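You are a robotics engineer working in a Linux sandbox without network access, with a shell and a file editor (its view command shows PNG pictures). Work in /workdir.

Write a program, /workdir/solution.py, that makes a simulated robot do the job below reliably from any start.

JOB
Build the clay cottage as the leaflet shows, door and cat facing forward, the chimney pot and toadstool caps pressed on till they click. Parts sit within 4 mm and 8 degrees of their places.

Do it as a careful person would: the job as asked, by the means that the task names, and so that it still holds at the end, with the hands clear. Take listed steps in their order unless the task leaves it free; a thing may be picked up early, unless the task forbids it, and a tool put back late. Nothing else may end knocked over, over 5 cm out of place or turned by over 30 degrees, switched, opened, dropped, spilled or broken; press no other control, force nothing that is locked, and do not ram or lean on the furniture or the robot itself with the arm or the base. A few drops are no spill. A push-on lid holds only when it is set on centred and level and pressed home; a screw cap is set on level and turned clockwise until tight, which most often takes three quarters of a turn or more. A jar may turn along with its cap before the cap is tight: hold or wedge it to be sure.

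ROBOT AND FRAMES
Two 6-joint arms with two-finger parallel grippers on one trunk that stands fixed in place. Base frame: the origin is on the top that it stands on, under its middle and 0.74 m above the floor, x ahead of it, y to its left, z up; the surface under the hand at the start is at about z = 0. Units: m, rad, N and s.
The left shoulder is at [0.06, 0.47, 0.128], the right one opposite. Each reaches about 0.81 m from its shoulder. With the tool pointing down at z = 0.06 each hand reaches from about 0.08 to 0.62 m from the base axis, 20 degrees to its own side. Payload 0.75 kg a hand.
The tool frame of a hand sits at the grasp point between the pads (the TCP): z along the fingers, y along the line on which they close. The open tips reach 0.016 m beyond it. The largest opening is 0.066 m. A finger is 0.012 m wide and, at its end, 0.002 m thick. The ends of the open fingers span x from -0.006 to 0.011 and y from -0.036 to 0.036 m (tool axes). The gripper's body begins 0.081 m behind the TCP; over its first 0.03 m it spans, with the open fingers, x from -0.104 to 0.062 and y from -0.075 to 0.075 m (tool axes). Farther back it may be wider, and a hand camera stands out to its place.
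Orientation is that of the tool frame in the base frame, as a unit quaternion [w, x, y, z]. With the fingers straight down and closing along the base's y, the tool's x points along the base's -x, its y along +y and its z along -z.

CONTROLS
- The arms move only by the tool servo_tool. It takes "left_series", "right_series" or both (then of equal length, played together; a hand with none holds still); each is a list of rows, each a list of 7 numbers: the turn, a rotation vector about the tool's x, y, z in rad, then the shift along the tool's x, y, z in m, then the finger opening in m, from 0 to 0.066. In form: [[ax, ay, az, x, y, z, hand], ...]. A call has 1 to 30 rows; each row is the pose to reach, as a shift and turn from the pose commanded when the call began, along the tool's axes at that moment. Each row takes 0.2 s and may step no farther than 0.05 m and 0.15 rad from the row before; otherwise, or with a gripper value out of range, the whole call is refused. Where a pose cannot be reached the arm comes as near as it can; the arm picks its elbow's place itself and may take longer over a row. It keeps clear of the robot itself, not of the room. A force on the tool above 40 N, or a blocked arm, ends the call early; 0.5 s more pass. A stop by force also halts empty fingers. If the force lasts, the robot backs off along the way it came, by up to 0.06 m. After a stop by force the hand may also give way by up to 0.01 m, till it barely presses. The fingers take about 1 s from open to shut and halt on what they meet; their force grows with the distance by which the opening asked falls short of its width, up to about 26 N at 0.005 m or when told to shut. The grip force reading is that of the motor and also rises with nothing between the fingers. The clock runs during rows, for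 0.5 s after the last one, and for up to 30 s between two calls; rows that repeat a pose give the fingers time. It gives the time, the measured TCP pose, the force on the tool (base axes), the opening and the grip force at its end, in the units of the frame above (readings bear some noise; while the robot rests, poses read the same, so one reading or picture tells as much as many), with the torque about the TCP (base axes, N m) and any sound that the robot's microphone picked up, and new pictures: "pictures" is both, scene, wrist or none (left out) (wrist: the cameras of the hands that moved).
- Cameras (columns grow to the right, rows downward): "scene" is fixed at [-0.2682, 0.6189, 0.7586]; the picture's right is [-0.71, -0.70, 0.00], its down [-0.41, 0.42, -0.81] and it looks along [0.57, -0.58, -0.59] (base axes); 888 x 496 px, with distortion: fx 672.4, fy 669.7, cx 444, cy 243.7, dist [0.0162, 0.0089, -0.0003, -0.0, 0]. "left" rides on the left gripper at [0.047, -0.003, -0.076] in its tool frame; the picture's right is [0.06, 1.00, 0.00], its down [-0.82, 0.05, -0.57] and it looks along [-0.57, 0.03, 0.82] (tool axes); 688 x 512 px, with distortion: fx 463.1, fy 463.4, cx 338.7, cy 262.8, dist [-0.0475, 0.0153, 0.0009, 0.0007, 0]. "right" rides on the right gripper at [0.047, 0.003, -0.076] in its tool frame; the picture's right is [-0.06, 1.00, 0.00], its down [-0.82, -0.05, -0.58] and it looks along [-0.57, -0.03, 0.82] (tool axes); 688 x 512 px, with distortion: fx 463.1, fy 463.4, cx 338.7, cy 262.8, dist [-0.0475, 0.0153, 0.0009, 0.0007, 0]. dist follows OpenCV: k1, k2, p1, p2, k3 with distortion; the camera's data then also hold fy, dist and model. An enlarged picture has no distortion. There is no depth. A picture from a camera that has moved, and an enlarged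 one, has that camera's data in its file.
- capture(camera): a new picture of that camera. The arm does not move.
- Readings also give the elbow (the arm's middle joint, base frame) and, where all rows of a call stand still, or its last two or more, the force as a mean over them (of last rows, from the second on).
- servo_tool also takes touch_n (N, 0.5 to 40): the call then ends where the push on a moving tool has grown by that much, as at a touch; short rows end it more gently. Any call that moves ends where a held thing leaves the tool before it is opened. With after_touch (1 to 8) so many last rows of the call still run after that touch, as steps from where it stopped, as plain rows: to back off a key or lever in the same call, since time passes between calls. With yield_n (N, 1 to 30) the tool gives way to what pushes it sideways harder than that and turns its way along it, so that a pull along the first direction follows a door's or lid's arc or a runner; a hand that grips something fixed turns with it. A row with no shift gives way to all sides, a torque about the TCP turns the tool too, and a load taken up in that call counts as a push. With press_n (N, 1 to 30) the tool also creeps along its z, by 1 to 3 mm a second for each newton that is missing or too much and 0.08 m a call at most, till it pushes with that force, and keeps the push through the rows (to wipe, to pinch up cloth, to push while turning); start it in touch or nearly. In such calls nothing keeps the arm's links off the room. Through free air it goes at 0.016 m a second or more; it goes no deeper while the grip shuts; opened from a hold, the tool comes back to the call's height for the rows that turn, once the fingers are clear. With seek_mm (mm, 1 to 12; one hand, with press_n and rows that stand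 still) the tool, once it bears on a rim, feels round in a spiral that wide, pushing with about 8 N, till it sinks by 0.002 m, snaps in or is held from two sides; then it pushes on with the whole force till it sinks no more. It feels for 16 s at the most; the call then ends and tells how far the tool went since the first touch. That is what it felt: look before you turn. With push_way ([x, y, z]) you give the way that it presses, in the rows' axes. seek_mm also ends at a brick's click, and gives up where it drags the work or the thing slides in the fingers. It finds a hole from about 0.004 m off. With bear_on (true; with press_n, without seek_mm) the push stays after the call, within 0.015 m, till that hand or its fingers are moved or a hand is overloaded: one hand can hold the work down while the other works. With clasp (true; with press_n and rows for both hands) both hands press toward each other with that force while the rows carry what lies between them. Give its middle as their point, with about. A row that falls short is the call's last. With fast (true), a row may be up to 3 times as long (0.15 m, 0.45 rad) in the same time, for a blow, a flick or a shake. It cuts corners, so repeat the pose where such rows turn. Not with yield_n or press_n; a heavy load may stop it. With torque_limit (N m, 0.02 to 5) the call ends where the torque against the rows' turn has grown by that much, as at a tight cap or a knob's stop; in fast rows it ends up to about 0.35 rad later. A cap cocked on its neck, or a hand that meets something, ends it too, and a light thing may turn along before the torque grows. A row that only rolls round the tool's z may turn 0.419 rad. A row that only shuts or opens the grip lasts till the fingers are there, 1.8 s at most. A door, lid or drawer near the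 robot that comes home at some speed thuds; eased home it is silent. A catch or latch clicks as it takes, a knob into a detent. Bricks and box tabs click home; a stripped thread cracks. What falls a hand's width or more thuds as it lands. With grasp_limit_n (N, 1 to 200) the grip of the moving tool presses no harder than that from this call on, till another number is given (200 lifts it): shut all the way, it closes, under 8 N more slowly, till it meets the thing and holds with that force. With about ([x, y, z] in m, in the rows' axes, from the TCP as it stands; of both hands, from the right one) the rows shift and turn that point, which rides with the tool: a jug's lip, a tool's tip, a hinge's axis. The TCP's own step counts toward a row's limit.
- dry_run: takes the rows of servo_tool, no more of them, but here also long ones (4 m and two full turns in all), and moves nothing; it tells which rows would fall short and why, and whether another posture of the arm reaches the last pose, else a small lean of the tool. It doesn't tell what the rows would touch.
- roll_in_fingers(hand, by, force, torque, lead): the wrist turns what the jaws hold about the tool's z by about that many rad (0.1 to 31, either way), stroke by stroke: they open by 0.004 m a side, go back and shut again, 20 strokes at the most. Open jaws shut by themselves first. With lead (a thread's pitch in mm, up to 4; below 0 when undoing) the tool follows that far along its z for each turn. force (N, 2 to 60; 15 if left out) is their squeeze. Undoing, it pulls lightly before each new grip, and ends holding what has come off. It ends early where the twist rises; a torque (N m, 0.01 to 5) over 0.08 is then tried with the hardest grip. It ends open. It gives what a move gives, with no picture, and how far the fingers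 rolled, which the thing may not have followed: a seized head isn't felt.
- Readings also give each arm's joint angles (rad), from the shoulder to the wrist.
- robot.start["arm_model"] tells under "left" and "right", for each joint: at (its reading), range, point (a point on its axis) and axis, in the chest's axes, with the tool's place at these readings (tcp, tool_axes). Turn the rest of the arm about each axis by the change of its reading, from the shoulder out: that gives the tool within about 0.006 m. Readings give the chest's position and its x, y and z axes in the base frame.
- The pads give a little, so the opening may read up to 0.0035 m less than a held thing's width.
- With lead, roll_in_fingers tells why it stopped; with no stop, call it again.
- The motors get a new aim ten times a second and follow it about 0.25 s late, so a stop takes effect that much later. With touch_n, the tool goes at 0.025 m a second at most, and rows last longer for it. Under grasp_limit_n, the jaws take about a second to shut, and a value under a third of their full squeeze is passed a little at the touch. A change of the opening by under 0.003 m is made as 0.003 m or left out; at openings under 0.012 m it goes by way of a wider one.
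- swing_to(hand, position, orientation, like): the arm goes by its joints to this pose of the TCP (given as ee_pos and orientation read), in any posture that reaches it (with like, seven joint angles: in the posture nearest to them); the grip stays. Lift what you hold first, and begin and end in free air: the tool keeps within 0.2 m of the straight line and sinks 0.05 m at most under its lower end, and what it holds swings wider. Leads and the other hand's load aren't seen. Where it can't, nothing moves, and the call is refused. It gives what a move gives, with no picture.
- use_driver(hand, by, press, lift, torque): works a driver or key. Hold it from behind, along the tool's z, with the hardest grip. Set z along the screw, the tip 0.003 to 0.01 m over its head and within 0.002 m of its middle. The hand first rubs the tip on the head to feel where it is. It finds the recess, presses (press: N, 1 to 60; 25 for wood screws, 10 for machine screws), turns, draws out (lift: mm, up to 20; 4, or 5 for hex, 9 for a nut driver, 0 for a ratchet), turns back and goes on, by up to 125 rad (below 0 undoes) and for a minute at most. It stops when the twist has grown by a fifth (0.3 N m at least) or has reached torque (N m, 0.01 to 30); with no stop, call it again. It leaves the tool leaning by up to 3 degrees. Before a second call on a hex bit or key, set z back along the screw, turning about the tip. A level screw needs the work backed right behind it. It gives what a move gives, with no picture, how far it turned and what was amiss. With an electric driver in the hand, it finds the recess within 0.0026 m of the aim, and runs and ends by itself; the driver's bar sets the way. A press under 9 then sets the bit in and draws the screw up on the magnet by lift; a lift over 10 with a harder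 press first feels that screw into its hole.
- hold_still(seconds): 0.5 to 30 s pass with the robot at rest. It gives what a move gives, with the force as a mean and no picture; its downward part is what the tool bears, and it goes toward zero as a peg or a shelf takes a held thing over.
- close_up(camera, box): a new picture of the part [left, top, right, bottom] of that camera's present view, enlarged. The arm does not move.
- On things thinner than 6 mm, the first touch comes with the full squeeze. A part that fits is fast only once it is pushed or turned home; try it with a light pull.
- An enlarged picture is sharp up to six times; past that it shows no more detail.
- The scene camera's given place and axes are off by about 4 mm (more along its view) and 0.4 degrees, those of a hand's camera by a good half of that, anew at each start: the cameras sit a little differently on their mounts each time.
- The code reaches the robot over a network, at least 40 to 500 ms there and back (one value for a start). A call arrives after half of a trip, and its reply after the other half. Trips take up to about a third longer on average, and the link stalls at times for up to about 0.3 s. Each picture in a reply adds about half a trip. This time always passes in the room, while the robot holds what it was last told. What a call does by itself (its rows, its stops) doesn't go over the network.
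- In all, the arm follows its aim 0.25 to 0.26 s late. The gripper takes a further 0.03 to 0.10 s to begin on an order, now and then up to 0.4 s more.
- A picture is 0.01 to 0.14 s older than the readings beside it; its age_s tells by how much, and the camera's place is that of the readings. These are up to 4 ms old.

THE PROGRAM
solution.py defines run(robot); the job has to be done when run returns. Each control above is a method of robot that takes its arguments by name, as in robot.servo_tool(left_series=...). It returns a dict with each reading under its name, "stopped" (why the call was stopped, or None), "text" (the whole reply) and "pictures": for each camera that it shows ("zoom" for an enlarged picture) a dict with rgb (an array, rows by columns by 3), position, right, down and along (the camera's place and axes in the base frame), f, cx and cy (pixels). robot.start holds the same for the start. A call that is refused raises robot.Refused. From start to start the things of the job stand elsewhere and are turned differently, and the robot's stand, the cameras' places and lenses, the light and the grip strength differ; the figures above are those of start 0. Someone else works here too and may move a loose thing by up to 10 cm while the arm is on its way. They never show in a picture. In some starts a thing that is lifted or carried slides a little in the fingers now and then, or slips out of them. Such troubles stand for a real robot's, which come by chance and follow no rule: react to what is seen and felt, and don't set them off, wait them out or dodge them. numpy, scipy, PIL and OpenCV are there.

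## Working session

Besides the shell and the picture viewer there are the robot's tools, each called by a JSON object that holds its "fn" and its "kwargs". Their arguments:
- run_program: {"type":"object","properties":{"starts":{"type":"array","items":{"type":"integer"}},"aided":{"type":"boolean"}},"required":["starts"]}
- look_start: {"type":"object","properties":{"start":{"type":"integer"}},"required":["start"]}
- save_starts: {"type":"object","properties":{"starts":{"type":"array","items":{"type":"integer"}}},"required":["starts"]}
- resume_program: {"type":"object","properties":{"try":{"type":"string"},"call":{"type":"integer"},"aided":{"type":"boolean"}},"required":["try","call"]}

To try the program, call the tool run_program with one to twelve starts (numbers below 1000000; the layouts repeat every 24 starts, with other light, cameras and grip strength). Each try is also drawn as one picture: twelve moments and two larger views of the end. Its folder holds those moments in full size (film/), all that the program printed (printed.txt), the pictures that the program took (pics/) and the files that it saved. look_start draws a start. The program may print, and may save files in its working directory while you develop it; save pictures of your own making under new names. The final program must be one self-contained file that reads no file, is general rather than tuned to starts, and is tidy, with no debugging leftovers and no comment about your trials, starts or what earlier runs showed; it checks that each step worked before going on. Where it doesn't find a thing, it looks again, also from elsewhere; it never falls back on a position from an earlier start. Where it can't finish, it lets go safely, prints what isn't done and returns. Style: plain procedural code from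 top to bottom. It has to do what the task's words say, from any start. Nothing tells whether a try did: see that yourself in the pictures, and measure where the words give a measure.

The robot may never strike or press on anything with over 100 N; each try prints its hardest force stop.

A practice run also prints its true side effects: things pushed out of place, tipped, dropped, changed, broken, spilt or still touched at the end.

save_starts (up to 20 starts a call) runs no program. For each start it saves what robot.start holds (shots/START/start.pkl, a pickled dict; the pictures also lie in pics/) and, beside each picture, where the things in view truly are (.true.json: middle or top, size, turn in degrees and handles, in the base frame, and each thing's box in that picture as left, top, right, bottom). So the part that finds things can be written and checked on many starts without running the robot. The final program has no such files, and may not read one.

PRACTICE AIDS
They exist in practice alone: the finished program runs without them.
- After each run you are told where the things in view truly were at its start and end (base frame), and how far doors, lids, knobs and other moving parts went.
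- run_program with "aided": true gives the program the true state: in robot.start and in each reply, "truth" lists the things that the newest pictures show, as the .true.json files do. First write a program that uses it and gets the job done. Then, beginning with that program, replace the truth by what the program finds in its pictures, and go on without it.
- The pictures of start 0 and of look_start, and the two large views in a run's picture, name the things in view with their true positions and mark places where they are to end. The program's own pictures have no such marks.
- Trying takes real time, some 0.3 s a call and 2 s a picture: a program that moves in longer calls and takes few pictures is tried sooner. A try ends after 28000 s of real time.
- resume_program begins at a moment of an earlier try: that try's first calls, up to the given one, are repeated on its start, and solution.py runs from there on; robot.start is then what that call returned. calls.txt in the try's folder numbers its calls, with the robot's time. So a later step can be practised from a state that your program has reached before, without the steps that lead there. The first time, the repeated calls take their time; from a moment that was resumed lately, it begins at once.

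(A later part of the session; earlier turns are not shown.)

```bash
cd /workdir; cat src/1_geometry.py src/2_shapes.py
```

```text
"""Builds the clay cottage of the leaflet with two arms and their hand cameras.

The cameras survey the table, which also calibrates the arms. Each part is then looked at, picked up,
lined up over its place by sight, lowered in and checked. Poses are 4 x 4 matrices in metres; the
dimensions of the parts are written in millimetres.
"""
from contextlib import suppress
from itertools import product
from types import SimpleNamespace as Record

import cv2
import numpy as np
from numpy.linalg import inv, norm
from scipy.spatial import ConvexHull
from scipy.spatial.transform import Rotation

MM = 0.001
DEG = np.pi / 180
UP = np.array([0.0, 0.0, 1.0])


class Trouble(Exception):
    """A step did not work out."""


class NoWay(Trouble):
    """A hand cannot get to a pose."""


# ---------------------------------------------------------------- poses

def frame(rotation=np.eye(3), position=(0, 0, 0)):
    pose = np.eye(4)
    pose[:3, :3], pose[:3, 3] = rotation, position
    return pose


def shift(x=0.0, y=0.0, z=0.0):
    return frame(position=(x, y, z))


def turn(axis, angle):
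    i, j = {"x": (1, 2), "y": (2, 0), "z": (0, 1)}[axis]
    pose = np.eye(4)
    pose[i, i] = pose[j, j] = np.cos(angle)
    pose[i, j], pose[j, i] = -np.sin(angle), np.sin(angle)
    return pose


def twist(step):
    """The pose made of a shift and a rotation vector."""
    return frame(Rotation.from_rotvec(step[3:]).as_matrix(), step[:3])


def untwist(pose):
    return np.r_[pose[:3, 3], Rotation.from_matrix(pose[:3, :3]).as_rotvec()]


def adjoint(pose):
    """Carries a small twist from the frame of the pose to the frame that it is given in."""
    matrix = np.zeros((6, 6))
    matrix[:3, :3] = matrix[3:, 3:] = pose[:3, :3]
    matrix[:3, 3:] = np.cross(pose[:3, 3], pose[:3, :3].T).T
    return matrix


def carried(cov, pose):
    return adjoint(pose) @ cov @ adjoint(pose).T


def spread(*sigmas):
    """The covariance of a twist from three deviations in mm and three in degrees."""
    return np.diag(np.r_[np.multiply(sigmas[:3], MM), np.multiply(sigmas[3:], DEG)] ** 2 + 1e-14)


def apply(pose, points):
    return points @ pose[:3, :3].T + pose[:3, 3]


def unit(vectors):
    return vectors / (norm(vectors, axis=-1, keepdims=True) + 1e-12)


def moved(pose, step):
    return frame(pose[:3, :3], pose[:3, 3] + step)


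def between(start, end, part):
    return start @ twist(untwist(inv(start) @ end) * part)


# ---------------------------------------------------------------- arm kinematics

SHOULDER = {"left": np.array([0.06, 0.47, 0.128]), "right": np.array([0.06, -0.47, 0.128])}
JOINT_SIGNS = {"left": np.array([-1, 1, 1, -1, 1, -1]), "right": np.ones(6)}
UPPER_ARM, FOREARM, WRIST_TO_TCP = np.array([0.05955, 0, 0.3]), 0.3, 0.1997
JOINT_LOW = np.array([-3.0, -1.75, 0.30, -2.9, 0.20, -3.04])
JOINT_HIGH = np.array([3.0, 1.20, 3.05, 2.9, 2.15, 3.04])


def links(side, q):
    """The frames at the six joints and, last, of the tool."""
    waist = frame(position=SHOULDER[side]) @ turn("z", q[0])
    shoulder = waist @ turn("y", q[1])
    elbow = shoulder @ shift(*UPPER_ARM) @ turn("y", q[2])
    forearm = elbow @ shift(z=FOREARM) @ turn("z", q[3])
    wrist = forearm @ turn("y", q[4])
    hand = wrist @ turn("z", q[5])
    return waist, shoulder, elbow, forearm, wrist, hand, hand @ shift(z=WRIST_TO_TCP)


def forward(side, q):
    return links(side, q)[-1]


def jacobian(side, q):
    """The tool's shift and turn in base axes for a change of each joint."""
    *joints, tool = links(side, q)
    axes = np.array([joint[:3, k] for joint, k in zip(joints, (2, 1, 1, 2, 1, 2))])
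    levers = tool[:3, 3] - np.array([joint[:3, 3] for joint in joints])
    return np.c_[np.cross(axes, levers), axes].T


def inverse(side, tool):
    """The joint angles for a pose of the tool, with the elbow up; the arm is stretched if it is too far."""
    x, y, z = tool[:3, 3] - tool[:3, 2] * WRIST_TO_TCP - SHOULDER[side]
    upper, kink = norm(UPPER_ARM), np.arctan2(UPPER_ARM[0], UPPER_ARM[2])
    bend = np.arccos(np.clip((x * x + y * y + z * z - upper ** 2 - FOREARM ** 2) / (2 * upper * FOREARM), -1, 1))
    lean = np.arctan2(np.hypot(x, y), z) - np.arctan2(FOREARM * np.sin(bend), upper + FOREARM * np.cos(bend))
    waist = np.arctan2(y, x)
    rest = (turn("z", waist) @ turn("y", lean + bend)).T @ tool
    return np.array([waist, lean - kink, bend + kink, np.arctan2(rest[1, 2], rest[0, 2]),
                     np.arccos(np.clip(rest[2, 2], -1, 1)), np.arctan2(rest[2, 1], -rest[2, 0])])


def joint_room(q):
    return min(np.min(q - JOINT_LOW), np.min(JOINT_HIGH - q))


def pointing(position, heading=0.0, tilt=0.0):
    """A tool that points down, with its camera behind it as seen along the heading, tilted ahead."""
    return frame(position=position) @ turn("z", heading) @ turn("y", np.pi - tilt)


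# ---------------------------------------------------------------- shapes

def ring(x, y, z, radius, radius_y=None, corners=32):
    angles = np.arange(corners) * 2 * np.pi / corners
    return np.c_[x + radius * np.cos(angles), y + (radius_y or radius) * np.sin(angles), np.full(corners, z)]


def rect(x, y, z, length, width):
    return np.array([[x + a * length / 2, y + b * width / 2, z] for a, b in ((-1, -1), (1, -1), (1, 1), (-1, 1))])


def block(x, y, low, high, length, width, bevel=0.0):
    ends = [rect(x, y, z, length - 2 * bevel, width - 2 * bevel) for z in (low, high)]
    return np.vstack(ends + [rect(x, y, z, length - cut, width - 2 * bevel + cut)
                             for z in (low + bevel, high - bevel) for cut in (0, 2 * bevel) if bevel])


def lathe(x, y, profile, corners=32):
    return np.vstack([ring(x, y, z, radius, corners=corners) for radius, z in profile])


def rod(x, y, low, high, radius, bevel=0.8):
    return lathe(x, y, [(radius - bevel, low), (radius, low + bevel), (radius, high - bevel), (radius - bevel, high)])


def egg(x, y, z, a, b, c):
    return np.vstack([ring(x, y, z + c * np.sin(t), a * np.cos(t), b * np.cos(t), 16) for t in np.linspace(-1.4, 1.4, 9)])


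def on_face(points, y):
    """Stands a flat outline up in the plane at y."""
    return np.c_[points[:, 0], np.full(len(points), y), points[:, 1]]


def solid(corners, colour, creases=False):
    """The convex hull of corners given in mm. Its sharp edges show only if it has creases."""
    points = np.asarray(corners, float) * MM
    hull = ConvexHull(points)
    planes = hull.equations
    face, corner = np.divmod(np.arange(3 * len(planes)), 3)
    neighbour = hull.neighbors.ravel()
    bend = np.sum(planes[face, :3] * planes[neighbour, :3], 1)
    edge = (face < neighbour) & (bend < 0.99999)
    centre = (points.min(0) + points.max(0)) / 2
    return Record(points=points, colour=colour, flat=False, centre=centre, radius=norm(points - centre, axis=1).max(),
                  planes=planes[np.unique(planes.round(5), axis=0, return_index=True)[1]],
                  ends=np.c_[hull.simplices[face, (corner + 1) % 3], hull.simplices[face, (corner + 2) % 3]][edge],
                  sides=np.stack([planes[face[edge]], planes[neighbour[edge]]]), sharp=(bend[edge] < 0.6) & creases)


def mark(corners, colour, normal=UP):
    """A patch or the mouth of a hole: it shows in pictures but hides nothing."""
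    patch = solid(np.vstack([corners + np.multiply(normal, lift) for lift in (0.02, 0.04)]), colour)
    patch.flat = True
    return patch


def skin(solids, pitch):
    """Points spread over the surface of the solids, about a pitch apart."""
    points = []
    for body in solids:
        if not body.flat:
            for a, b, c in body.points[ConvexHull(body.points).simplices]:
                steps = int(max(norm(a - b), norm(b - c), norm(c - a)) / pitch) + 1
                i, j = np.triu_indices(steps + 1)
                points.append(a + np.outer(i / steps, b - a) + np.outer((j - i) / steps, c - a))
    points = np.vstack(points)
    points = points[np.argsort(-norm(points - points.mean(0), axis=1))]
    return points[np.unique(np.floor(points / pitch), axis=0, return_index=True)[1]]


def fingers(opening):
    """The two fingertips and, behind them, the fingers' roots, in the tool's frame."""
    def section(side, z, back, front, inner, outer, flare=0):
        return [[x, side * (opening / MM / 2 + y), z] for x, y in ((back, inner), (back, outer), (front, inner + flare), (front, outer))]
    tips = [solid(section(s, 16, -1.2, 8.8, -0.2, 1.5) + section(s, -20, -14.2, 16, 3.4, 17.1), "black") for s in (-1, 1)]
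    roots = [solid(section(s, -20, -14.2, 16, 3.4, 17.1) + section(s, -45, -24, 21, 4, 29), "black") for s in (-1, 1)]
    bosses = [solid(section(s, -46, -24, 27, 3.5, 42) + section(s, -57, -30, 35, 3.5, 42) + section(s, -64, -30, 35, 3.5, 42), "black")
              for s in (-1, 1)]
    return tips + roots + bosses


GRIPPER_BODY = [solid(block(2, 0, -106, -64, 68, 152), "black"), solid(block(-68, 0, -150, -88, 76, 56), "black"),
                solid(block(47, 0, -100, -66, 32, 44), "black"), solid(rod(0, 0, -235, -106, 50), "black")]
PINCH = np.array([3.8, 0, 16]) * MM  # the middle between the very tips of the fingers
PAD_OVERHANG = 1.5 * MM  # how much longer than this the fingers look from the side


# ---------------------------------------------------------------- the kit

def socket(holds, x, y, z, depth, heading=0, mouth=None, tight=0):
    """The place of a part's foot in its holder's frame, how deep it slides in, and how far it must then be pressed."""
    return Record(holds=holds, seat=shift(x * MM, y * MM, z * MM) @ turn("z", heading * DEG), depth=depth * MM, mouth=mouth, tight=tight * MM)


def hole(holds, x, y, heading, size, wall):
    """A socket in a board: round if it has one size, else oblong."""
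    rim = ring(0, 0, 16, size[0] / 2) if len(size) == 1 else rect(0, 0, 16, *size)
    return socket(holds, x, y, 5, 11, heading, mark(apply(shift(x, y) @ turn("z", heading * DEG), rim), "hole in " + wall))


def screwed_board(width, length):
    """A board and the brackets at its ends."""
    return [solid(block(0, 0, 0, 16, width, length), "wood", True)] + [solid(block(0, end * (length / 2 + 11), 0, 2, 24, 22), "steel") for end in (-1, 1)]


def kind(solids, colour, symmetry=1, sockets=(), pitch=3):
    """A type of thing. Its symmetry is the number of headings in which it looks the same; 0 if it is round."""
    points = np.vstack([body.points for body in solids])
    return Record(solids=solids, colour=colour, symmetry=symmetry, sockets=list(sockets), skin=skin(solids, pitch * MM),
                  points=points, centre=(points.min(0) + points.max(0)) / 2, radius=norm(np.ptp(points, axis=0)) / 2)


def variants(sort, round_count=24):
    """The turns about its own axis that leave a part as it was."""
    count = sort.symmetry or round_count
    return [turn("z", 2 * np.pi * k / count) for k in range(count)]


def is_small(sort):
    return sort.radius < 0.06


def make_kinds():
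    panel = solid(block(0, 0, 0, 68, 52, 6, 0.5), "cream")
    windows = [mark(on_face(ring(0, 42.4, 0, 14), 3 * side), "brown", (0, side, 0)) for side in (-1, 1)]
    arch = np.vstack([ring(0, 43, 0, 13), rect(0, 16, 0, 26, 2)])
    door = solid(np.vstack([on_face(arch, -3), on_face(arch, -4.5)]), "blue")
    fence = [solid(block(0, 0, 0, 12.7, 44, 6, 0.5), "white"), solid(block(0, 0, 22.4, 29.2, 40, 3), "white")]
    fence += [solid(block(x, 0, 12, 38, 7.7, 5.3, 0.6), "white") for x in (-18, -6, 6, 18)]
    roof = [solid(np.vstack([block(0, 0, 6.5, 11.6, 104, 104), rect(0, 0, 42.3, 104, 0.5)]), "red"),
            solid(block(0, 0, 38, 55.6, 100, 12, 0.7), "brown"), solid(block(36, 30, 15, 40.4, 20, 20, 0.7), "slate"),
            solid(rod(36, 30, 40, 49.6, 4), "slate"), solid(block(0, 0, 0, 7, 58, 58), "red")]
    cat = [solid(block(0, 0, 0, 13, 22, 18, 0.6), "slate"), solid(egg(0, -2, 41, 9.2, 7.9, 7.9), "orange"),
           solid(egg(0, 0, 24, 10, 8.6, 13), "orange"), solid(lathe(9, 6, [(2, 18), (2, 32)], 10), "orange"),
           solid(egg(0, -6.5, 24, 5.5, 3.2, 7), "white")]
    for side in (-1, 1):
        cat += [solid(lathe(5.6 * side, -2, [(3.2, 46), (0.2, 54)], 10), "orange"), solid(egg(4.15 * side, -9.3, 43, 1.1, 1.1, 1.1), "black"),
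                solid(egg(4.5 * side, -7, 15.5, 2.7, 2.7, 2.5), "white")]
    lawn_holes = [hole("light", -25, 15, 0, [38.8], "green")]
    lawn_holes += [hole("log", -25 + x, 15 + y, 0, [14.8], "green") for x, y in product((-36, 36), repeat=2)]
    lawn_holes += [hole(holds, x, y, heading, [52.8, 6.8], "green") for holds, x, y, heading in
                   (("door", -25, -21, 0), ("wall", -25, 51, 0), ("wall", -61, 15, 90), ("wall", 11, 15, 90))]
    lawn_holes += [hole("stem", x, y, 0, [14.8], "green") for x, y in ((72, 4), (60, 50))]
    lawn_holes += [hole("cat", 68, -50, 0, [22.8, 18.8], "green")]
    lawn_holes += [hole("fence", x, -62, 0, [44.8, 6.8], "green") for x in (-66, 16)]
    rack_holes = [hole(holds, 0, 34.3 * (k - 2.5), 0, [46.5 if holds == "fence" else 54.5, 8.5], "wood")
                  for k, holds in enumerate(("door", "wall", "wall", "wall", "fence", "fence"))]
    stand_holes = [hole("log" if y > -44 else None, x, y, 0, [16.5], "wood") for y in (44, 0, -44) for x in (-24, 24)]
    leaning = turn("y", 0.516)
    return {
        "lawn": kind([solid(block(0, 0, 0, 16, 196, 152), "green", True)], "green", 1, lawn_holes + [socket("roof", -25, 15, 66.5, 6.5)], 5),
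        "rack": kind(screwed_board(80, 201), "wood", 1, rack_holes, 5),
        "stand": kind(screwed_board(88, 128), "wood", 1, stand_holes, 5),
        "leaflet": kind([solid(apply(leaning, block(2, 0, 0, 302, 4, 425)), "white")], "white", pitch=12),
        "light": kind([solid(rod(0, 0, 0, 19, 19), "white"),
                       solid(lathe(0, 0, [(3, 19), (4.7, 26), (0.4, 36)], 12), "yellow")], "white", 0),
        "log": kind([solid(rod(0, 0, 0, 68, 7), "brown")], "brown", 0),
        "wall": kind([panel] + windows, "cream", 2),
        "door": kind([panel, door], "cream"),
        "roof": kind(roof, "red", 1, [socket("pot", 36, 30, 40.4, 4.4, tight=4.6)]),
        "pot": kind([solid(lathe(0, 0, [(8.1, 0), (9, 0.9), (9, 10), (8, 21)]), "orange"),
                     solid(lathe(0, 0, [(8, 20.5), (9.5, 21.6), (9.5, 25.5), (9, 26)]), "orange")], "orange", 0),
        "stem": kind([solid(rod(0, 0, 0, 38, 7), "white"), solid(rod(0, 0, 37, 46, 3.9), "white")], "white", 0,
                     [socket("cap", 0, 0, 38, 4, tight=4)]),
        "cap": kind([solid(lathe(0, 0, [(16, 0), (16, 6), (14.6, 9), (12.7, 12), (9.2, 14.6), (5.2, 16.4), (2, 17.2)]), "red")], "red", 0),
        "cat": kind(cat, "orange"),
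        "fence": kind(fence, "white", 2),
    }


KINDS = make_kinds()
```

```bash
cd /workdir; cat src/3_vision.py src/4_arms.py
```

```text
# ---------------------------------------------------------------- fitting shapes to a picture

# For each colour, against that of the table: the middle and the spread of log(red / green) and of
# log(blue / green), and the range of log(brightness).
COLOURS = {
    "green": (-0.68, -0.55, 0.25, 0.25, -1.9, 0.6), "red": (1.05, 0.25, 0.42, 0.2, -2.0, 0.3),
    "orange": (0.68, -0.8, 0.2, 0.32, -1.5, 0.2), "brown": (0.3, -0.15, 0.14, 0.16, -1.9, -0.55),
    "wood": (0.22, -0.24, 0.08, 0.13, -0.9, 0.25), "cream": (0.0, -0.06, 0.05, 0.06, -0.7, 0.6),
    "white": (-0.01, 0.15, 0.06, 0.055, -0.45, 1.0), "slate": (-0.15, 0.17, 0.09, 0.1, -1.2, 0.05),
    "blue": (-0.65, 0.9, 0.35, 0.35, -2.0, 0.0), "yellow": (0.08, -0.35, 0.08, 0.18, -0.2, 0.6),
    "black": (0.0, 0.17, 0.3, 0.3, -4.0, -0.75), "steel": (-0.02, 0.18, 0.07, 0.09, -0.9, 1.2),
}


def tone(view, rgb):
    """Redness, blueness and brightness against the table's, and how near the colour is to being overexposed."""
    level = np.log((rgb + 6) / (view.table + 6))
    glare = np.clip((rgb.max(-1) - 232) / 18, 0, 1)
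    return np.stack([level[..., 0] - level[..., 1], level[..., 2] - level[..., 1], level[..., 1], glare], -1)


def likeness(tones, colour, shade=0.0):
    red, blue, red_spread, blue_spread, dark, bright = COLOURS[colour]
    off = ((tones[..., 0] - red) / red_spread) ** 2 + ((tones[..., 1] - blue) / blue_spread) ** 2
    off = off / (1 + 3 * tones[..., 3] + 2 * shade) + ((np.clip(tones[..., 2], dark - shade, bright) - tones[..., 2]) / 0.15) ** 2
    return 1 / (1 + (off / 3) ** 2)


def table_colour(rgb, guess):
    """The colour near the guess that fills much of the picture, or the guess if there is none."""
    pixels, colour = cv2.blur(rgb, (5, 5))[::6, ::6].reshape(-1, 3), guess
    for width in (0.12, 0.08, 0.05):
        off = abs(tone(Record(table=colour), pixels))
        alike = (off[:, 0] < width) & (off[:, 1] < width) & (off[:, 2] < 0.5)
        if alike.mean() < 0.08:
            return guess
        colour = np.median(pixels[alike], 0)
    return colour


def project(view, points):
    return points[..., :2] / np.maximum(points[..., 2:], 1e-3) * view.focal + view.centre


def sample(image, pixels, border=cv2.BORDER_REPLICATE):
    places = pixels.reshape(-1, pixels.shape[-2], 2).astype(np.float32)
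    return cv2.remap(image, places, None, cv2.INTER_LINEAR, borderMode=border).reshape(pixels.shape[:-1] + image.shape[2:])


def hidden(eye, points, body, grow=0.0):
    """Which of the points a solid hides from the eye."""
    rays = points - eye
    nearest = np.clip(rays @ (body.centre - eye) / np.sum(rays * rays, 1), 0, 1)
    near = np.flatnonzero(norm(eye + nearest[:, None] * rays - body.centre, axis=1) < body.radius + 2 * abs(grow))
    result = np.zeros(len(points), bool)
    if len(near):
        rate = rays[near] @ body.planes[:, :3].T
        rate[abs(rate) < 1e-12] = 1e-12
        crossing = -(body.planes[:, :3] @ eye + body.planes[:, 3] - grow) / rate
        result[near] = np.where(rate < 0, crossing, 0).max(1) < np.where(rate > 0, crossing, 1).min(1).clip(None, 1)
    return result


def outline(view, seen, solids, others=(), spacing=4.0, whole=False):
    """Points on the edges of a shape that show in the picture, with their outward normals there.

    Seen is the shape's pose in the camera's frame; others are such poses, with solids, of what may hide it.
    """
    eye, rows = inv(seen)[:3, 3], [np.zeros((0, 7))]
    for k, body in enumerate(solids):
        facing = body.sides[..., :3] @ eye + body.sides[..., 3] > 0
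        corners, rim = apply(seen, body.points), facing[0] != facing[1]
        shown = (rim | (facing[0] & body.sharp)) & (corners[body.ends, 2] > 0.01).all(1)
        if not shown.any():
            continue
        pixels, (a, b) = project(view, corners), body.ends[shown].T
        lengths = np.minimum(norm(pixels[b] - pixels[a], axis=1), 4000)
        pitch = spacing / 2.5 if body.colour.startswith("hole in ") else spacing
        marks = np.arange(pitch / 2, lengths.sum(), pitch)
        edge = np.searchsorted(np.cumsum(lengths), marks).clip(0, len(lengths) - 1)
        part, a, b = 1 - (np.cumsum(lengths)[edge] - marks) / lengths[edge], a[edge], b[edge]
        part = part * corners[a, 2] / (part * corners[a, 2] + (1 - part) * corners[b, 2])
        normals = unit(pixels[b] - pixels[a])[:, ::-1] * [1, -1]
        normals *= np.sign(np.sum(normals * (pixels[a] - project(view, apply(seen, body.centre))), 1) + 1e-9)[:, None]
        rows.append(np.c_[body.points[a] + part[:, None] * (body.points[b] - body.points[a]), normals,
                          np.full(len(a), k), rim[shown][edge]])
    rows = np.vstack(rows)
    total = len(rows)
    if total and not whole:
        rows = rows[sample(view.free, project(view, apply(seen, rows[:, :3])), cv2.BORDER_CONSTANT) > 0.99]
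    points, normals, owner = rows[:, :3], rows[:, 3:5], rows[:, 5].astype(int)
    colours = np.array([body.colour for body in solids])[owner]
    shown, inner = np.ones(len(rows), bool), rows[:, 6] == 0
    outward = np.c_[normals, np.zeros(len(rows))] @ seen[:3, :3] * apply(seen, points)[:, 2:] / view.focal
    beyond = eye + 3 * (points + 2.5 * outward - eye)
    for k, body in enumerate(solids):
        if not body.flat and len(solids) > 1:
            shown &= (owner == k) | ~hidden(eye, points, body, -1e-5)
            if (colours == body.colour).any():
                inner |= (owner != k) & (colours == body.colour) & hidden(eye, beyond, body)
    for pose, bodies in others:
        nearer = apply(inv(pose) @ seen, points + unit(eye - points) * 0.003)
        for body in bodies:
            if not body.flat:
                shown &= ~hidden(inv(pose)[:3, 3], nearer, body, 0.001)
    return Record(points=points[shown], normals=normals[shown], outward=outward[shown], colours=colours[shown],
                  inner=inner[shown], share=shown.sum() / max(total, 1))


def profiles(view, seen, line, reach):
    """How well each spot across each point of an outline suits as that edge, and the light there."""
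    pixels = project(view, apply(seen, line.points))
    across = pixels[:, None] + np.arange(-reach - 3, reach + 4)[:, None] * line.normals[:, None]
    along = line.normals[:, None, ::-1] * [1, -1]
    rgb = np.maximum(sum(sample(view.rgb, across + side * along) for side in (-1.3, 0, 1.3)) / 3, 0)
    tones = tone(view, rgb)
    inside, outside = (tones[:, :-6] + tones[:, 1:-5]) / 2, (tones[:, 6:] + tones[:, 5:-1]) / 2
    step = tones[:, 4:-2] - tones[:, 2:-4]
    contrast, fit = np.sqrt(step ** 2 @ [1.5, 1.5, 1, 0]), np.zeros(step.shape[:2])
    for colour in set(line.colours):
        k = line.colours == colour
        if colour.startswith("hole in "):
            darker = np.clip(step[k, :, 2] * 10, 0, 1) * np.clip((outside[k, :, 2] - inside[k, :, 2]) * 6, 0, 1)
            fit[k] = likeness(outside[k], colour.split()[-1]) * darker
        else:
            apart = np.where(line.inner[k, None], 0.6, 1 - 0.7 * likeness(outside[k], colour))
            fit[k] = (0.1 + 0.9 * likeness(inside[k], colour, view.shade)) * apart
    suits = contrast / (contrast + 0.15) * fit * (sample(view.free, across[:, 3:-3], cv2.BORDER_CONSTANT) > 0.99)
    return pixels, suits, (rgb / 255) ** 2.2


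def edges(view, seen, line, reach):
    """The picture's best edge near each point of an outline, to a fraction of a pixel, and how well it suits."""
    pixels, suits, light = profiles(view, seen, line, reach)
    rows = np.arange(len(pixels))[:, None]
    best = (suits * np.exp(-0.5 * (np.arange(-reach, reach + 1) / reach) ** 2)).argmax(1)[:, None]
    window = light[rows, best + np.arange(7)]
    window = window / (window.mean(1, keepdims=True) + 0.005)
    slope = np.sum(np.diff(window, axis=1) * (window[:, 4:6].mean(1) - window[:, 1:3].mean(1))[:, None], 2)
    slope = np.maximum(slope - 0.25 * slope[:, 1:5].max(1, keepdims=True), 0) * [0.3, 1, 1, 1, 1, 0.3] + 1e-9
    offset = best[:, 0] - reach + slope @ np.arange(-2.5, 3) / slope.sum(1)
    return pixels + line.normals * offset[:, None], suits[rows, best][:, 0]


def slopes(view, seen, line):
    """How far each point of an outline moves outward in the picture for a twist of the shape."""
    points = apply(seen, line.points)
    depth = -np.sum(line.normals * points[:, :2], 1) / points[:, 2]
    gradient = (np.c_[line.normals, depth] * view.focal / points[:, 2:]) @ seen[:3, :3]
    return np.c_[gradient, np.cross(line.points, gradient)]


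def rough_fit(view, seen, line, cov):
    """The pose within the covariance that lays the outline on the most edges, by a narrowing random search."""
    random, root = np.random.default_rng(0), np.linalg.cholesky(cov)
    effect = slopes(view, seen, line) @ root
    reach = int(np.clip(3 * np.percentile(norm(effect, axis=1), 80), 4, 45))
    suits = profiles(view, seen, line, reach)[1].astype(np.float32)
    trials = np.vstack([np.zeros(6), random.normal(size=(1500, 6))])
    for blur in np.geomspace(max(reach / 7, 1), 1, 4):
        soft = cv2.GaussianBlur(cv2.dilate(suits, np.ones((1, 2 * int(blur / 2) + 1))), (0, 1), blur)
        soft = np.pad(soft - soft.mean(1, keepdims=True), ((0, 0), (1, 1)))
        columns = np.clip(np.rint(trials @ effect.T) + reach + 1, 0, 2 * reach + 2).astype(int)
        worth = soft[np.arange(len(effect)), columns].mean(1) - 0.002 * np.sum(trials * trials, 1)
        best = trials[np.argsort(-worth)[:40]]
        scatter = inv(np.linalg.cholesky(4 * np.eye(6) + effect.T @ effect / len(effect) / (blur / 2) ** 2))
        trials = np.vstack([best, np.repeat(best, 20, 0) + random.normal(size=(800, 6)) @ scatter])
    return seen @ twist(root @ best[0])


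def track(view, guess, solids, cov, others=(), spacing=4.0):
    """Fits a shape to the picture from a guess of its pose in the camera's frame; None if too little shows."""
    line = outline(view, guess, solids, others, spacing * 1.5)
    if len(line.points) < 8:
        return None
    seen, prior = rough_fit(view, guess, line, cov), inv(cov)
    for reach in (5, 3, 2):
        line = outline(view, seen, solids, others, spacing)
        if len(line.points) < 12:
            return None
        found, suits = edges(view, seen, line, reach)
        for _ in range(4):
            misses = np.sum((found - project(view, apply(seen, line.points))) * line.normals, 1)
            effect, weights = slopes(view, seen, line), 0.3 * spacing * suits / (1 + (misses / (0.3 * reach)) ** 2)
            info, away = effect.T @ (effect * weights[:, None]), untwist(inv(guess) @ seen)
            pull = effect.T @ (weights * misses)
            step = np.linalg.solve(info + prior, pull - prior @ away)
            seen = seen @ twist(step)
    return Record(seen=seen, info=info, pull=pull - info @ step, cov=inv(info + prior), share=line.share, count=len(misses),
                  score=float(np.mean(suits * (abs(misses) < 1.2))), stray=float(np.sqrt(away @ prior @ away)))


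def colour_match(view, seen, solids):
    """How well the solids of a shape show their own colours in the picture; a small one counts as much as a large one."""
    eye, matches = inv(seen)[:3, 3], []
    for body in solids:
        points = body.centre + 0.6 * (body.points - body.centre)
        for other in solids:
            points = points if other is body or other.flat else points[~hidden(eye, points, other)]
        if len(points) > 3 and body.colour in COLOURS:
            matches.append(likeness(tone(view, sample(view.rgb, project(view, apply(seen, points)))), body.colour, 0.4).mean())
    return np.mean(matches) if matches else 0.0
# ---------------------------------------------------------------- the arms

WIDE_OPEN = 0.066
STIFFNESS = np.array([265, 265, 223, 100, 100, 100])  # N m / rad


def rotation_of(quaternion):
    return Rotation.from_quat(np.roll(quaternion, -1)).as_matrix()


def camera_of(picture):
    axes = np.array([picture["right"], picture["down"], picture["along"]]).T
    return frame(Rotation.from_matrix(axes).as_matrix(), picture["position"])


def new_arm(side, start):
    """An arm holds things like a board does, so it too has a holder and a pose in that holder's frame."""
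    tool = frame(rotation_of(start[side + "_orientation"]), start[side + "_ee_pos"])
    picture = start["pictures"][side]
    rgb = picture["rgb"].astype(np.float32)
    grey = np.median(rgb[:150, :, 1]) * np.array([0.95, 1, 0.86])
    mount = inv(tool) @ camera_of(picture)
    return Record(name="hand", side=side, holder=None, local=tool, q=None, offsets=np.zeros(6), mount=mount, aim=None,
                  trim=np.zeros(6), opening=WIDE_OPEN, asked=WIDE_OPEN, table=table_colour(rgb, grey), load=None, parked=True, failures=[])


def note(bench, reply):
    """Takes in the readings of a reply. The tool's position refines the coarser joint angles."""
    bench.clicks += any(word in str(reply.get("heard")) for word in ("snap", "click"))
    for side, arm in bench.arms.items():
        q = np.delete(reply[side + "_joint angles"], 2) * JOINT_SIGNS[side]
        lever = jacobian(side, q)[:3]
        miss = np.array(reply[side + "_ee_pos"]) - forward(side, q)[:3, 3]
        arm.q = q + lever.T @ np.linalg.solve(lever @ lever.T + 0.03 * np.eye(3), miss)
        arm.local, arm.opening = forward(side, arm.q + arm.offsets), reply[side + "_grip_width"]


def lag(arm, q, way):
    """How far the joints come to rest beyond their aims: they sag with the reach, and trail by their friction."""
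    reach = norm(apply(forward(arm.side, q), -0.1 * UP)[:2] - SHOULDER[arm.side][:2])
    return (np.array([0, 50 * reach - 4, 7.3, 0, 0, 0]) - way * np.array([0.7, 24 * reach + 2, 5, 1.5, 1.5, 2.5])) * 1e-3


def arrive(bench, arm, aim, reply):
    """Takes in the reply to a move. After an early stop the motors' aim is known only roughly."""
    note(bench, reply)
    arm.aim = aim
    if reply["stopped"]:
        arm.aim = forward(arm.side, arm.q - lag(arm, arm.q, 0))
        raise Trouble("the " + arm.side + " hand was stopped: " + reply["stopped"])
    return reply


def swing(bench, arm, tool):
    """Goes by the joints to a pose in free air."""
    q = inverse(arm.side, tool) - arm.offsets
    q -= lag(arm, q, np.clip((q - arm.q) / 0.03, -1, 1))
    aim = forward(arm.side, q)
    arm.trim = 0.7 * arm.trim
    arrive(bench, arm, aim, bench.robot.swing_to(hand=arm.side, position=aim[:3, 3].tolist(),
                                                 orientation=np.roll(Rotation.from_matrix(aim[:3, :3]).as_quat(), 1).tolist(),
                                                 like=np.insert(q * JOINT_SIGNS[arm.side], 2, 0).tolist()))


def play(bench, arm, aims, **options):
    """Sends the motors through these aims, one in each row."""
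    rows = [np.r_[np.roll(untwist(inv(arm.aim) @ aim), 3), arm.asked].tolist() for aim in aims]
    return arrive(bench, arm, aims[-1], bench.robot.servo_tool(**{arm.side + "_series": rows}, **options))


def glide(bench, arm, goal, stride=0.02, free=True, **options):
    """Moves straight to a pose, leading each joint by its friction. In free air it learns that lead."""
    step = untwist(inv(arm.local) @ goal)
    rows = int(min(max(norm(step[:3]) / stride, norm(step[3:]) / 0.08), 26)) + 1
    path = np.array([inverse(arm.side, between(arm.local, goal, k / rows)) - arm.offsets for k in range(rows + 1)])
    ways = np.clip(np.diff(path, axis=0) * rows / 4e-4, -1, 1)
    aims = [forward(arm.side, q - lag(arm, q, way) + arm.trim) for q, way in zip(path[1:], ways)]
    reply = play(bench, arm, aims + aims[-1:] * 2, **options)
    if free:
        arm.trim = 0.97 * arm.trim + 0.35 * np.clip(path[-1] - arm.q, -0.008, 0.008)
    return reply


def seek(bench, arm):
    """Has the hand feel round for the hole on whose rim its load is about to bear, and then stop pushing."""
    note(bench, bench.robot.servo_tool(**{arm.side + "_series": [[0, 0, 0, 0, 0, 0, arm.asked]] * 3},
                                       press_n=4, seek_mm=4, push_way=(-arm.aim[2, :3]).tolist()))
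    swing(bench, arm, arm.local)


def set_fingers(bench, arm, opening, **options):
    arm.asked = float(np.clip(opening, 0, WIDE_OPEN))
    return play(bench, arm, [arm.aim], **options)


def view_of(arm, picture):
    """A picture without distortion, with its camera's pose and the part that the fingers leave free."""
    rgb = picture["rgb"]
    if "dist" in picture:
        lens, plain = [np.array([[picture["f"], 0, picture["cx"]], [0, picture[key], picture["cy"]], [0, 0, 1]]) for key in ("fy", "f")]
        maps = cv2.initUndistortRectifyMap(lens, np.array(picture["dist"], float), None, plain, rgb.shape[1::-1], cv2.CV_32FC1)
        rgb = cv2.remap(rgb, *maps, cv2.INTER_CUBIC, borderMode=cv2.BORDER_REPLICATE)
    rgb = rgb.astype(np.float32)
    view = Record(arm=arm, q=arm.q, pose=arm.local @ arm.mount, rgb=rgb, table=table_colour(rgb, arm.table), maps={}, shade=0.0,
                  focal=picture["f"], centre=np.array([picture["cx"], picture["cy"]]), free=np.ones(rgb.shape[:2], np.float32))
    view.free = uncovered(view, [(inv(arm.mount), fingers(arm.opening))], 3)
    return view


def uncovered(view, shapes, margin):
    """The free part of a picture without these shapes, given by their poses in the camera's frame."""
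    free = view.free.copy()
    for seen, solids in shapes:
        for body in solids:
            points = apply(seen, body.points)
            if points[:, 2].min() > 0.003:
                hull = cv2.convexHull(project(view, points).clip(-3e4, 3e4).astype(np.int32))
                cv2.fillConvexPoly(free, hull, 0)
                cv2.polylines(free, [hull], True, 0, 2 * margin + 1)
    return free


def snap(bench, arm):
    return view_of(arm, play(bench, arm, [arm.aim], pictures="wrist")["pictures"][arm.side])


def enlarge(bench, view, point, times):
    """A closer picture of a point of the present view."""
    size = np.array(view.rgb.shape[1::-1])
    corner = np.clip(project(view, apply(inv(view.pose), point)) - size / times / 2, 0, size - size / times)
    reply = bench.robot.close_up(camera=view.arm.side, box=np.r_[corner, corner + size / times].astype(int).tolist())
    return Record(**{**vars(view_of(view.arm, reply["pictures"]["zoom"])), "table": view.table})
```

```bash
cd /workdir; cat src/5_world.py
```

```text
# ---------------------------------------------------------------- the things on the table

WORK_AREA = np.array([[-0.12, -0.62], [0.66, 0.42]])
CAMERA_SCATTER = spread(0.5, 0.5, 0.5, 0.15, 0.15, 0.15)  # of a calibrated camera from one pose to the next
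SEATED = spread(1, 1, 1, 1.5, 1.5, 1.5)  # of a part about a roomy seat
SNUG = spread(0.4, 0.4, 0.3, 0.6, 0.6, 0.6)  # of a part about its seat in the cottage
STEADY = (0.35, 0.15, 0.35, 0.3, 0.4, 0.3)  # the deviations of a part that has not moved in the fingers
GOOD_FIT = 0.27
STORES = ("rack", "stand")


def pose_of(thing):
    return thing.local if thing.holder is None else pose_of(thing.holder) @ thing.local


def middle_of(thing):
    return apply(pose_of(thing), thing.kind.centre)


def the(bench, name):
    return next(thing for thing in bench.things if thing.name == name)


def base_of(thing):
    """The thing on the table that carries this one."""
    return thing if thing.holder is None else base_of(thing.holder)


def family(bench, thing):
    """A thing and all that it holds."""
    return [thing] + [member for part in bench.things if part.holder is thing for member in family(bench, part)]


def new_thing(bench, name, local, holder=None, seat=None):
    thing = Record(name=name, kind=KINDS[name], holder=holder, local=local, seat=seat, floor=0.0,
                   lost=False, known_way_round=False, clicked=False, misfits=[])
    bench.things.append(thing)
    return thing


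def is_held(bench, part):
    return any(arm.load is part for arm in bench.arms.values())


def lose(thing):
    """Notes that a thing is not where it was, and has to be looked for."""
    thing.holder, thing.local, thing.seat, thing.lost = None, pose_of(thing), None, True


def empty_sockets(bench, thing):
    filled = [id(part.seat) for part in bench.things if part.holder is thing]
    return [place for place in thing.kind.sockets if id(place) not in filled]


def shape_of(bench, thing):
    """Its solids and the mouths of its empty holes."""
    return thing.kind.solids + [place.mouth for place in empty_sockets(bench, thing) if place.mouth]


def placed(body, pose):
    return Record(**{**vars(body), "points": apply(pose, body.points), "centre": apply(pose, body.centre),
                     "planes": body.planes @ inv(pose), "sides": body.sides @ inv(pose)})


def assembly(bench, thing):
    """The shape of a thing with all that it holds."""
    return shape_of(bench, thing) + [placed(body, part.local) for part in bench.things if part.holder is thing for body in assembly(bench, part)]


def stocked(name):
    """The solids of a thing as it comes: the rack and the stand are full."""
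    solids = list(KINDS[name].solids)
    for place in KINDS[name].sockets:
        parts = KINDS[place.holds].solids if place.holds and name in STORES else []
        solids += [placed(body, place.seat) for body in parts] or ([place.mouth] if place.mouth else [])
    return solids


def in_front(bench, view, *ignored):
    """Poses in the camera's frame and solids of all that might hide a thing."""
    hands = [(inv(view.pose) @ arm.local, fingers(arm.opening) + GRIPPER_BODY) for arm in bench.arms.values()
             if arm is not view.arm and not arm.parked]
    return hands + [(inv(view.pose) @ pose_of(thing), thing.kind.solids) for thing in bench.things
                    if not thing.lost and not any(thing is other for other in ignored)]


def colour_map(view, colour):
    if "tones" not in view.maps:
        view.maps["tones"] = tone(view, cv2.GaussianBlur(view.rgb, (0, 0), 1.0).clip(0))
    if colour not in view.maps:
        view.maps[colour] = likeness(view.maps["tones"], colour).astype(np.float32)
    return view.maps[colour]


def patches(view, free, name):
    """Places on the table under the patches that have the colour and about the size of such a thing."""
    sort = KINDS[name]
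    mask = cv2.morphologyEx(((colour_map(view, sort.colour) > 0.5) * free).astype(np.uint8), cv2.MORPH_OPEN, np.ones((3, 3)))
    _, _, stats, centres = cv2.connectedComponentsWithStats(cv2.morphologyEx(mask, cv2.MORPH_CLOSE, np.ones((5, 5))))
    sizes, places = np.sort(np.ptp(sort.points, axis=0)), []
    for area, centre in zip(stats[1:, cv2.CC_STAT_AREA], centres[1:]):
        ray = view.pose[:3, :3] @ np.r_[(centre - view.centre) / view.focal, 1]
        depth = (sort.centre[2] - view.pose[2, 3]) / min(ray[2], -1e-3)
        place, area = view.pose[:3, 3] + ray * depth, area * (depth / view.focal) ** 2
        least = 0.04 * sizes[1] * sizes[2] if sort.radius > 0.06 else 0.3 * sizes[0] * sizes[1]
        if least < area < 2 * sizes[1] * sizes[2] and np.all((place[:2] > WORK_AREA[0]) & (place[:2] < WORK_AREA[1])):
            places.append((area, place[:2]))
    return [place for _, place in sorted(places, key=lambda item: -item[0])[:6]]


def slide(view, free, solids, pose, reach, pitch):
    """Slides a shape over the table to where its colours lie inside its outline and not outside."""
    seen, steps = inv(view.pose) @ pose, np.arange(-reach, reach + pitch / 2, pitch)
    scale = view.focal / max(apply(seen, solids[0].centre)[2], 0.05)
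    line = outline(view, seen, solids, spacing=max(5.0, solids[0].radius * scale / 12), whole=True)
    grid = np.array([(x, y, 0) for x in steps for y in steps])
    offsets, worth = (grid @ view.pose[:3, :3]).astype(np.float32), np.zeros(len(grid))
    for colour in set(line.colours) & set(COLOURS) - {"cream"}:
        k = (line.colours == colour) & ~line.inner
        if k.any():
            image = np.dstack([colour_map(view, colour), free])
            inside, outside = [sample(image, project(view, offsets[:, None] + apply(seen, points).astype(np.float32)), cv2.BORDER_CONSTANT)
                               for points in (line.points[k] + side * max(2.0, 0.8 * pitch * scale) * line.outward[k] for side in (-1, 1))]
            worth += np.sum((inside[..., 0] - outside[..., 0] - 0.15) * inside[..., 1] * outside[..., 1], 1)
    return worth.max() / max(len(line.points), 1), moved(pose, grid[worth.argmax()])


def resting_poses(name, fallen):
    """The ways in which a thing may rest on the table, with its middle over the origin."""
    sort = KINDS[name]
    leans = [turn("y", np.pi / 2)] if name == "pot" and not fallen else [np.eye(4)]
    if fallen:
        leans += [turn("y", np.pi / 2)] if sort.symmetry == 0 else [turn("x", np.pi / 2), turn("x", -np.pi / 2)]
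    poses = []
    for lean in leans:
        middle = apply(lean, sort.centre)
        rest = moved(lean, -np.r_[middle[:2], apply(lean, sort.points)[:, 2].min()])
        headings = 1 if sort.symmetry == 0 and lean[2, 2] ** 2 > 0.5 else 36 if sort.radius > 0.06 else 18
        poses += [turn("z", 2 * np.pi * k / headings) @ rest for k in (range(-2, 3) if name == "leaflet" else range(headings))]
    return poses


def doubt(view, pose, sliding, turning, camera=CAMERA_SCATTER):
    """The covariance of a pose as seen, for a thing that may be so many mm and degrees off on the table."""
    upright = frame(pose[:3, :3].T) @ shift()
    return carried(spread(sliding, sliding, 0.6, 0.3, 0.3, turning), upright) + carried(camera, inv(pose) @ view.pose)


def search(bench, view, name, solids, fallen=False, camera=CAMERA_SCATTER):
    """All that looks like such a thing in a picture, apart from the things already known."""
    sort, others = KINDS[name], in_front(bench, view)
    free, found = uncovered(view, others, 3), []
    for place in patches(view, free, name):
        reach = sort.radius * (1 if sort.radius > 0.06 else 0.4)
        rough = [slide(view, free, solids, moved(rest, np.r_[place, 0]), reach, reach / (12 if sort.radius > 0.06 else 4))
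                 for rest in resting_poses(name, fallen)]
        tried, fits = [], []
        for worth, pose in sorted(rough, key=lambda item: -item[0]):
            if worth > 0.04 and len(tried) < 4 and all(np.trace(pose[:3, :3].T @ other[:3, :3]) < 2.7 for other in tried):
                tried.append(pose)
                pose = max((slide(view, free, solids, pose @ turn("z", k * 3.3 * DEG), reach / 6, reach / 30) for k in (-1, 0, 1)),
                           key=lambda item: item[0])[1] if sort.radius > 0.06 else pose
                fits.append(track(view, inv(view.pose) @ pose, solids, doubt(view, pose, 2.5, 3 if sort.radius > 0.06 else 8, camera), others))
        fits = [fit for fit in fits if fit and fit.score > GOOD_FIT and fit.share > 0.15]
        found += sorted(fits, key=lambda fit: -fit.score * fit.count ** 0.5)[:1]
    return found


def on_table(pose, sort, floor=0.0):
    """The nearest pose in which the thing rests squarely on the table, or on a top at this height."""
    axis = np.argmax(abs(pose[2, :3]))
    up = pose[:3, axis] * np.sign(pose[2, axis])
    rotation = Rotation.from_rotvec(np.cross(up, UP)).as_matrix() @ pose[:3, :3]
    if sort.symmetry == 0 and axis < 2:
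        rotation = (turn("z", np.arctan2(pose[1, 2], pose[0, 2])) @ turn("y", np.pi / 2))[:3, :3]
    middle = apply(pose, sort.centre) - rotation @ sort.centre
    return frame(rotation, np.r_[middle[:2], floor - (sort.points @ rotation[2]).min()])


def calibrate(bench, sightings):
    """Fits the arms' joint offsets, the cameras' mounts and the things' places to the sightings."""
    things = list({id(seen.thing): seen.thing for seen in sightings}.values())
    column = {id(owner): 12 * k for k, owner in enumerate(bench.arms.values())}
    column.update({id(thing): 24 + 3 * k for k, thing in enumerate(things)})
    for tolerance in (30, 10, 4, 3, 3):
        normal, pull = np.eye(24 + 3 * len(things)), np.zeros(24 + 3 * len(things))
        for arm in bench.arms.values():
            k = column[id(arm)]
            normal[k:k + 6, k:k + 6], pull[k:k + 6] = np.eye(6) / 0.03 ** 2, -arm.offsets / 0.03 ** 2
            normal[k + 6:k + 12, k + 6:k + 12] = inv(arm.mount_cov)
            pull[k + 6:k + 12] = -inv(arm.mount_cov) @ untwist(inv(arm.first_mount) @ arm.mount)
        for seen in sightings:
            arm, pose = seen.view.arm, seen.thing.local
            tool = forward(arm.side, seen.view.q + arm.offsets)
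            expected = inv(tool @ arm.mount) @ pose
            effect = np.c_[-adjoint(inv(pose) @ shift(*tool[:3, 3])) @ jacobian(arm.side, seen.view.q + arm.offsets),
                           -adjoint(inv(expected)), adjoint(frame(pose[:3, :3].T))[:, [0, 1, 5]]]
            keep = inv(np.eye(6) + seen.fit.info @ carried(CAMERA_SCATTER, inv(expected)))
            miss = untwist(inv(seen.fit.seen) @ expected)
            info, force = keep @ seen.fit.info, keep @ (seen.fit.pull - seen.fit.info @ miss)
            seen.misfit = np.sqrt(max(miss @ info @ miss, 0))
            weight = 1 / (1 + (seen.misfit / tolerance) ** 2)
            columns = np.r_[column[id(arm)] + np.arange(12), column[id(seen.thing)] + np.arange(3)]
            normal[np.ix_(columns, columns)] += weight * effect.T @ info @ effect
            pull[columns] += weight * effect.T @ force
        step = np.linalg.solve(normal, pull)
        for arm in bench.arms.values():
            k = column[id(arm)]
            arm.offsets, arm.mount = arm.offsets + step[k:k + 6], arm.mount @ twist(step[k + 6:k + 12])
            arm.local, arm.cov = forward(arm.side, arm.q + arm.offsets), inv(normal)[k:k + 12, k:k + 12]
        for thing in things:
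            x, y, heading = step[column[id(thing)]:][:3]
            thing.local = frame(turn("z", heading)[:3, :3] @ thing.local[:3, :3], thing.local[:3, 3] + [x, y, 0])


def calibrate_mount(arm, view):
    """The fingertips show where the camera really sits on the hand."""
    seen, whole = inv(arm.mount), Record(**{**vars(view), "free": np.ones_like(view.free)})
    whole.free[330:] = 0
    fit = track(whole, seen, fingers(arm.opening)[:2], carried(spread(2.5, 2.5, 3, 0.2, 0.2, 0.2), arm.mount))
    arm.mount_cov = spread(2.5, 2.5, 3, 0.2, 0.2, 0.2)
    if fit and fit.score > GOOD_FIT:
        arm.mount, arm.mount_cov = inv(fit.seen), carried(fit.cov + spread(0.3, 0.2, 0.3, 0, 0, 0), fit.seen)
    arm.first_mount, arm.cov = arm.mount, np.diag(np.r_[np.full(6, 0.025 ** 2), np.diag(arm.mount_cov)])


def camera_doubt(view):
    """Brings a picture's pose up to date with the calibration, and tells how uncertain it still is."""
    arm = view.arm
    tool = forward(arm.side, view.q + arm.offsets)
    view.pose = tool @ arm.mount
    effect = np.c_[adjoint(inv(view.pose) @ shift(*tool[:3, 3])) @ jacobian(arm.side, view.q + arm.offsets), np.eye(6)]
    return effect @ arm.cov @ effect.T + CAMERA_SCATTER


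def take_stock(bench, views, name, count, sightings):
    """Finds so many things of a kind in the pictures, and adds all sightings of them."""
    fits = []
    for view in sorted(views, key=lambda view: -colour_map(view, KINDS[name].colour).sum()):
        fits += [(view, fit) for fit in search(bench, view, name, stocked(name), camera=camera_doubt(view))]
        if count == 1 and any(fit.score > 0.42 and fit.share > 0.5 for _, fit in fits):
            break
    for view, fit in sorted(fits, key=lambda item: -item[1].score * item[1].share ** 0.5):
        pose = on_table(view.pose @ fit.seen, KINDS[name])
        known = [thing for thing in bench.things if thing.name == name]
        if len(known) < count and all(norm(thing.local[:2, 3] - pose[:2, 3]) > 0.03 for thing in known):
            thing = new_thing(bench, name, pose)
            sightings.append(Record(view=view, thing=thing, fit=fit))
            for other in sorted(views, key=lambda other: (other.arm is not view.arm, norm(other.pose[:3, 3] - view.pose[:3, 3])))[1:]:
                calibrate(bench, sightings)
                cov = camera_doubt(other)
                again = track(other, inv(other.pose) @ thing.local, stocked(name), doubt(other, thing.local, 2, 1, cov), in_front(bench, other, thing))
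                if again and again.score > GOOD_FIT and again.share > 0.15:
                    sightings.append(Record(view=other, thing=thing, fit=again))
            for place in thing.kind.sockets if name in STORES else ():
                if place.holds:
                    new_thing(bench, place.holds, place.seat, thing, place)
    for view in views:
        view.maps.pop(KINDS[name].colour, None)


def shaded(view, shade=0.4):
    """The picture, for a part that may be in the shade of a hand."""
    return Record(**{**vars(view), "shade": shade})


def locate(bench, view, thing, sliding=2.0, turning=1.5):
    """Fits a thing that stands on the table to a picture, if need be with all that it holds; None if too little shows."""
    pose, members = on_table(thing.local, thing.kind, thing.floor), family(bench, thing)
    view, guess, cov = shaded(view, 0.4 * is_small(thing.kind)), inv(view.pose) @ pose, doubt(view, pose, sliding, turning)
    fit = track(view, guess, shape_of(bench, thing), cov, in_front(bench, view, thing))
    fits = [fit] if fit and fit.count > 60 else []
    if len(members) > 1 and not (fits and fit.score > 0.45):
        fit = track(view, guess, assembly(bench, thing), cov, in_front(bench, view, *members))
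    fits += [fit] if fit and fit.count > 30 else []
    return max(fits, key=lambda fit: fit.score, default=None)


def good(fit):
    return fit is not None and fit.score > GOOD_FIT


def offset(part, local):
    """The twist about its middle by which a part at this pose in its holder is off its place."""
    place = moved(part.seat.seat, part.seat.tight * (not part.clicked) * UP)
    return min((untwist(shift(*-part.kind.centre) @ inv(place @ spin) @ local @ shift(*part.kind.centre))
                for spin in variants(part.kind, 360)), key=lambda step: norm(step[3:]))


def out_of_place(part, local):
    """The roof is not keyed and can be centred again, so it is held to closer limits."""
    wrong, (aside, angle) = offset(part, local), (2.4, 4) if part.name == "roof" else (3.5, 7)
    return norm(wrong[:2]) > aside * MM or norm(wrong[:3]) > 3.8 * MM or norm(wrong[3:]) > angle * DEG


def fit_part(bench, view, part, local, cov):
    return track(shaded(view), inv(view.pose) @ pose_of(part.holder) @ local, part.kind.solids, cov, in_front(bench, view, part), 3.0)


def observe_part(bench, view, part):
    """Looks for a part in its holder and returns the best fit. In a snug seat it can only be in place or well out of it."""
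    snug = part.name != "roof" and part.holder.name not in STORES
    fit = fit_part(bench, view, part, part.local, SNUG) if snug else None
    if not good(fit):
        roomy = spread(2.5, 2.5, 0.6, 0.7, 0.7, 3) if part.name == "roof" else SEATED * (4 if snug else 1)
        fit = fit_part(bench, view, part, part.local, roomy)
        if good(fit):
            local = inv(pose_of(part.holder)) @ view.pose @ fit.seen
            part.local = local if not snug or out_of_place(part, local) else part.local
    return fit


def about_pinch(local, *sigmas):
    """The covariance of a held part's pose from its deviations in the tool's axes, turning about the fingertips."""
    return carried(spread(*sigmas), inv(local) @ shift(*PINCH))


def own_look(bench, view):
    """A hand's picture of its own load: the picture, the tool's pose in it and all that may hide the load."""
    arm = view.arm
    hiding = in_front(bench, view, *family(bench, arm.load)) + [(inv(arm.mount), fingers(arm.opening))]
    return Record(**{**vars(view), "free": np.ones_like(view.free), "shade": 0.7}), inv(arm.mount), hiding


def fit_load(part, looks, local, sigmas):
    """Fits a held part to one picture after the other; returns the sum of the scores and its pose in the tool's frame."""
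    cov, worth = about_pinch(local, *sigmas), 0.0
    for view, tool, hiding in looks:
        fit = track(view, tool @ local, part.kind.solids, cov, hiding, 3.0)
        if fit and fit.score > 0.12:
            local, worth = inv(tool) @ fit.seen, worth + fit.score
            cov = fit.cov + about_pinch(local, *STEADY)
    return worth, local


def observe_load(bench, view):
    """Refines from the hand's own picture how a part lies in the fingers; tells whether it lies about as it did."""
    part, looks = view.arm.load, [own_look(bench, view)]
    worth, local = fit_load(part, looks, part.taken, STEADY)
    if worth < 0.15 or fit_load(part, looks, part.taken, (3, 0.15, 3, 0.3, 8, 0.3))[0] > worth + 0.1 + 0.08 * part.alarms:
        return False
    part.local = local
    return True


def measure_load(bench, own, side):
    """Measures in a hand's own picture and one from the side how a part lies in the fingers; tells whether it could."""
    part, tool, hand = own.arm.load, inv(side.pose) @ own.arm.local, fingers(own.arm.opening)
    tips = track(side, tool, hand[:2], spread(3, 3, 3, 0.3, 0.3, 0.3), [(tool, hand[2:])], 3.0)
    if not good(tips):
        return False
    looks = [(shaded(side), tips.seen @ shift(z=-PAD_OVERHANG), [(tips.seen, hand + GRIPPER_BODY)]), own_look(bench, own)]
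    guesses = [shift(*PINCH) @ turn("y", angle * DEG) @ shift(*-PINCH) @ part.taken for angle in (0, -12, 12, -25, 25, -40, 40, -60, 60)]
    worth, local = fit_load(part, looks, part.taken, STEADY)
    fits = [fit_load(part, looks[::way], guess, (3, 0.1, 3, 0.2, 5, 0.2)) for guess in guesses for way in (1, -1)]
    fits = [fit_load(part, looks, guess, STEADY) for _, guess in sorted(fits, key=lambda fit: -fit[0])[:4]]
    best = max(fits, key=lambda fit: fit[0])
    if best[0] > max(1.2 * worth, 0.55):
        part.local = part.taken = best[1]
    return max(best[0], worth) > 0.55
```

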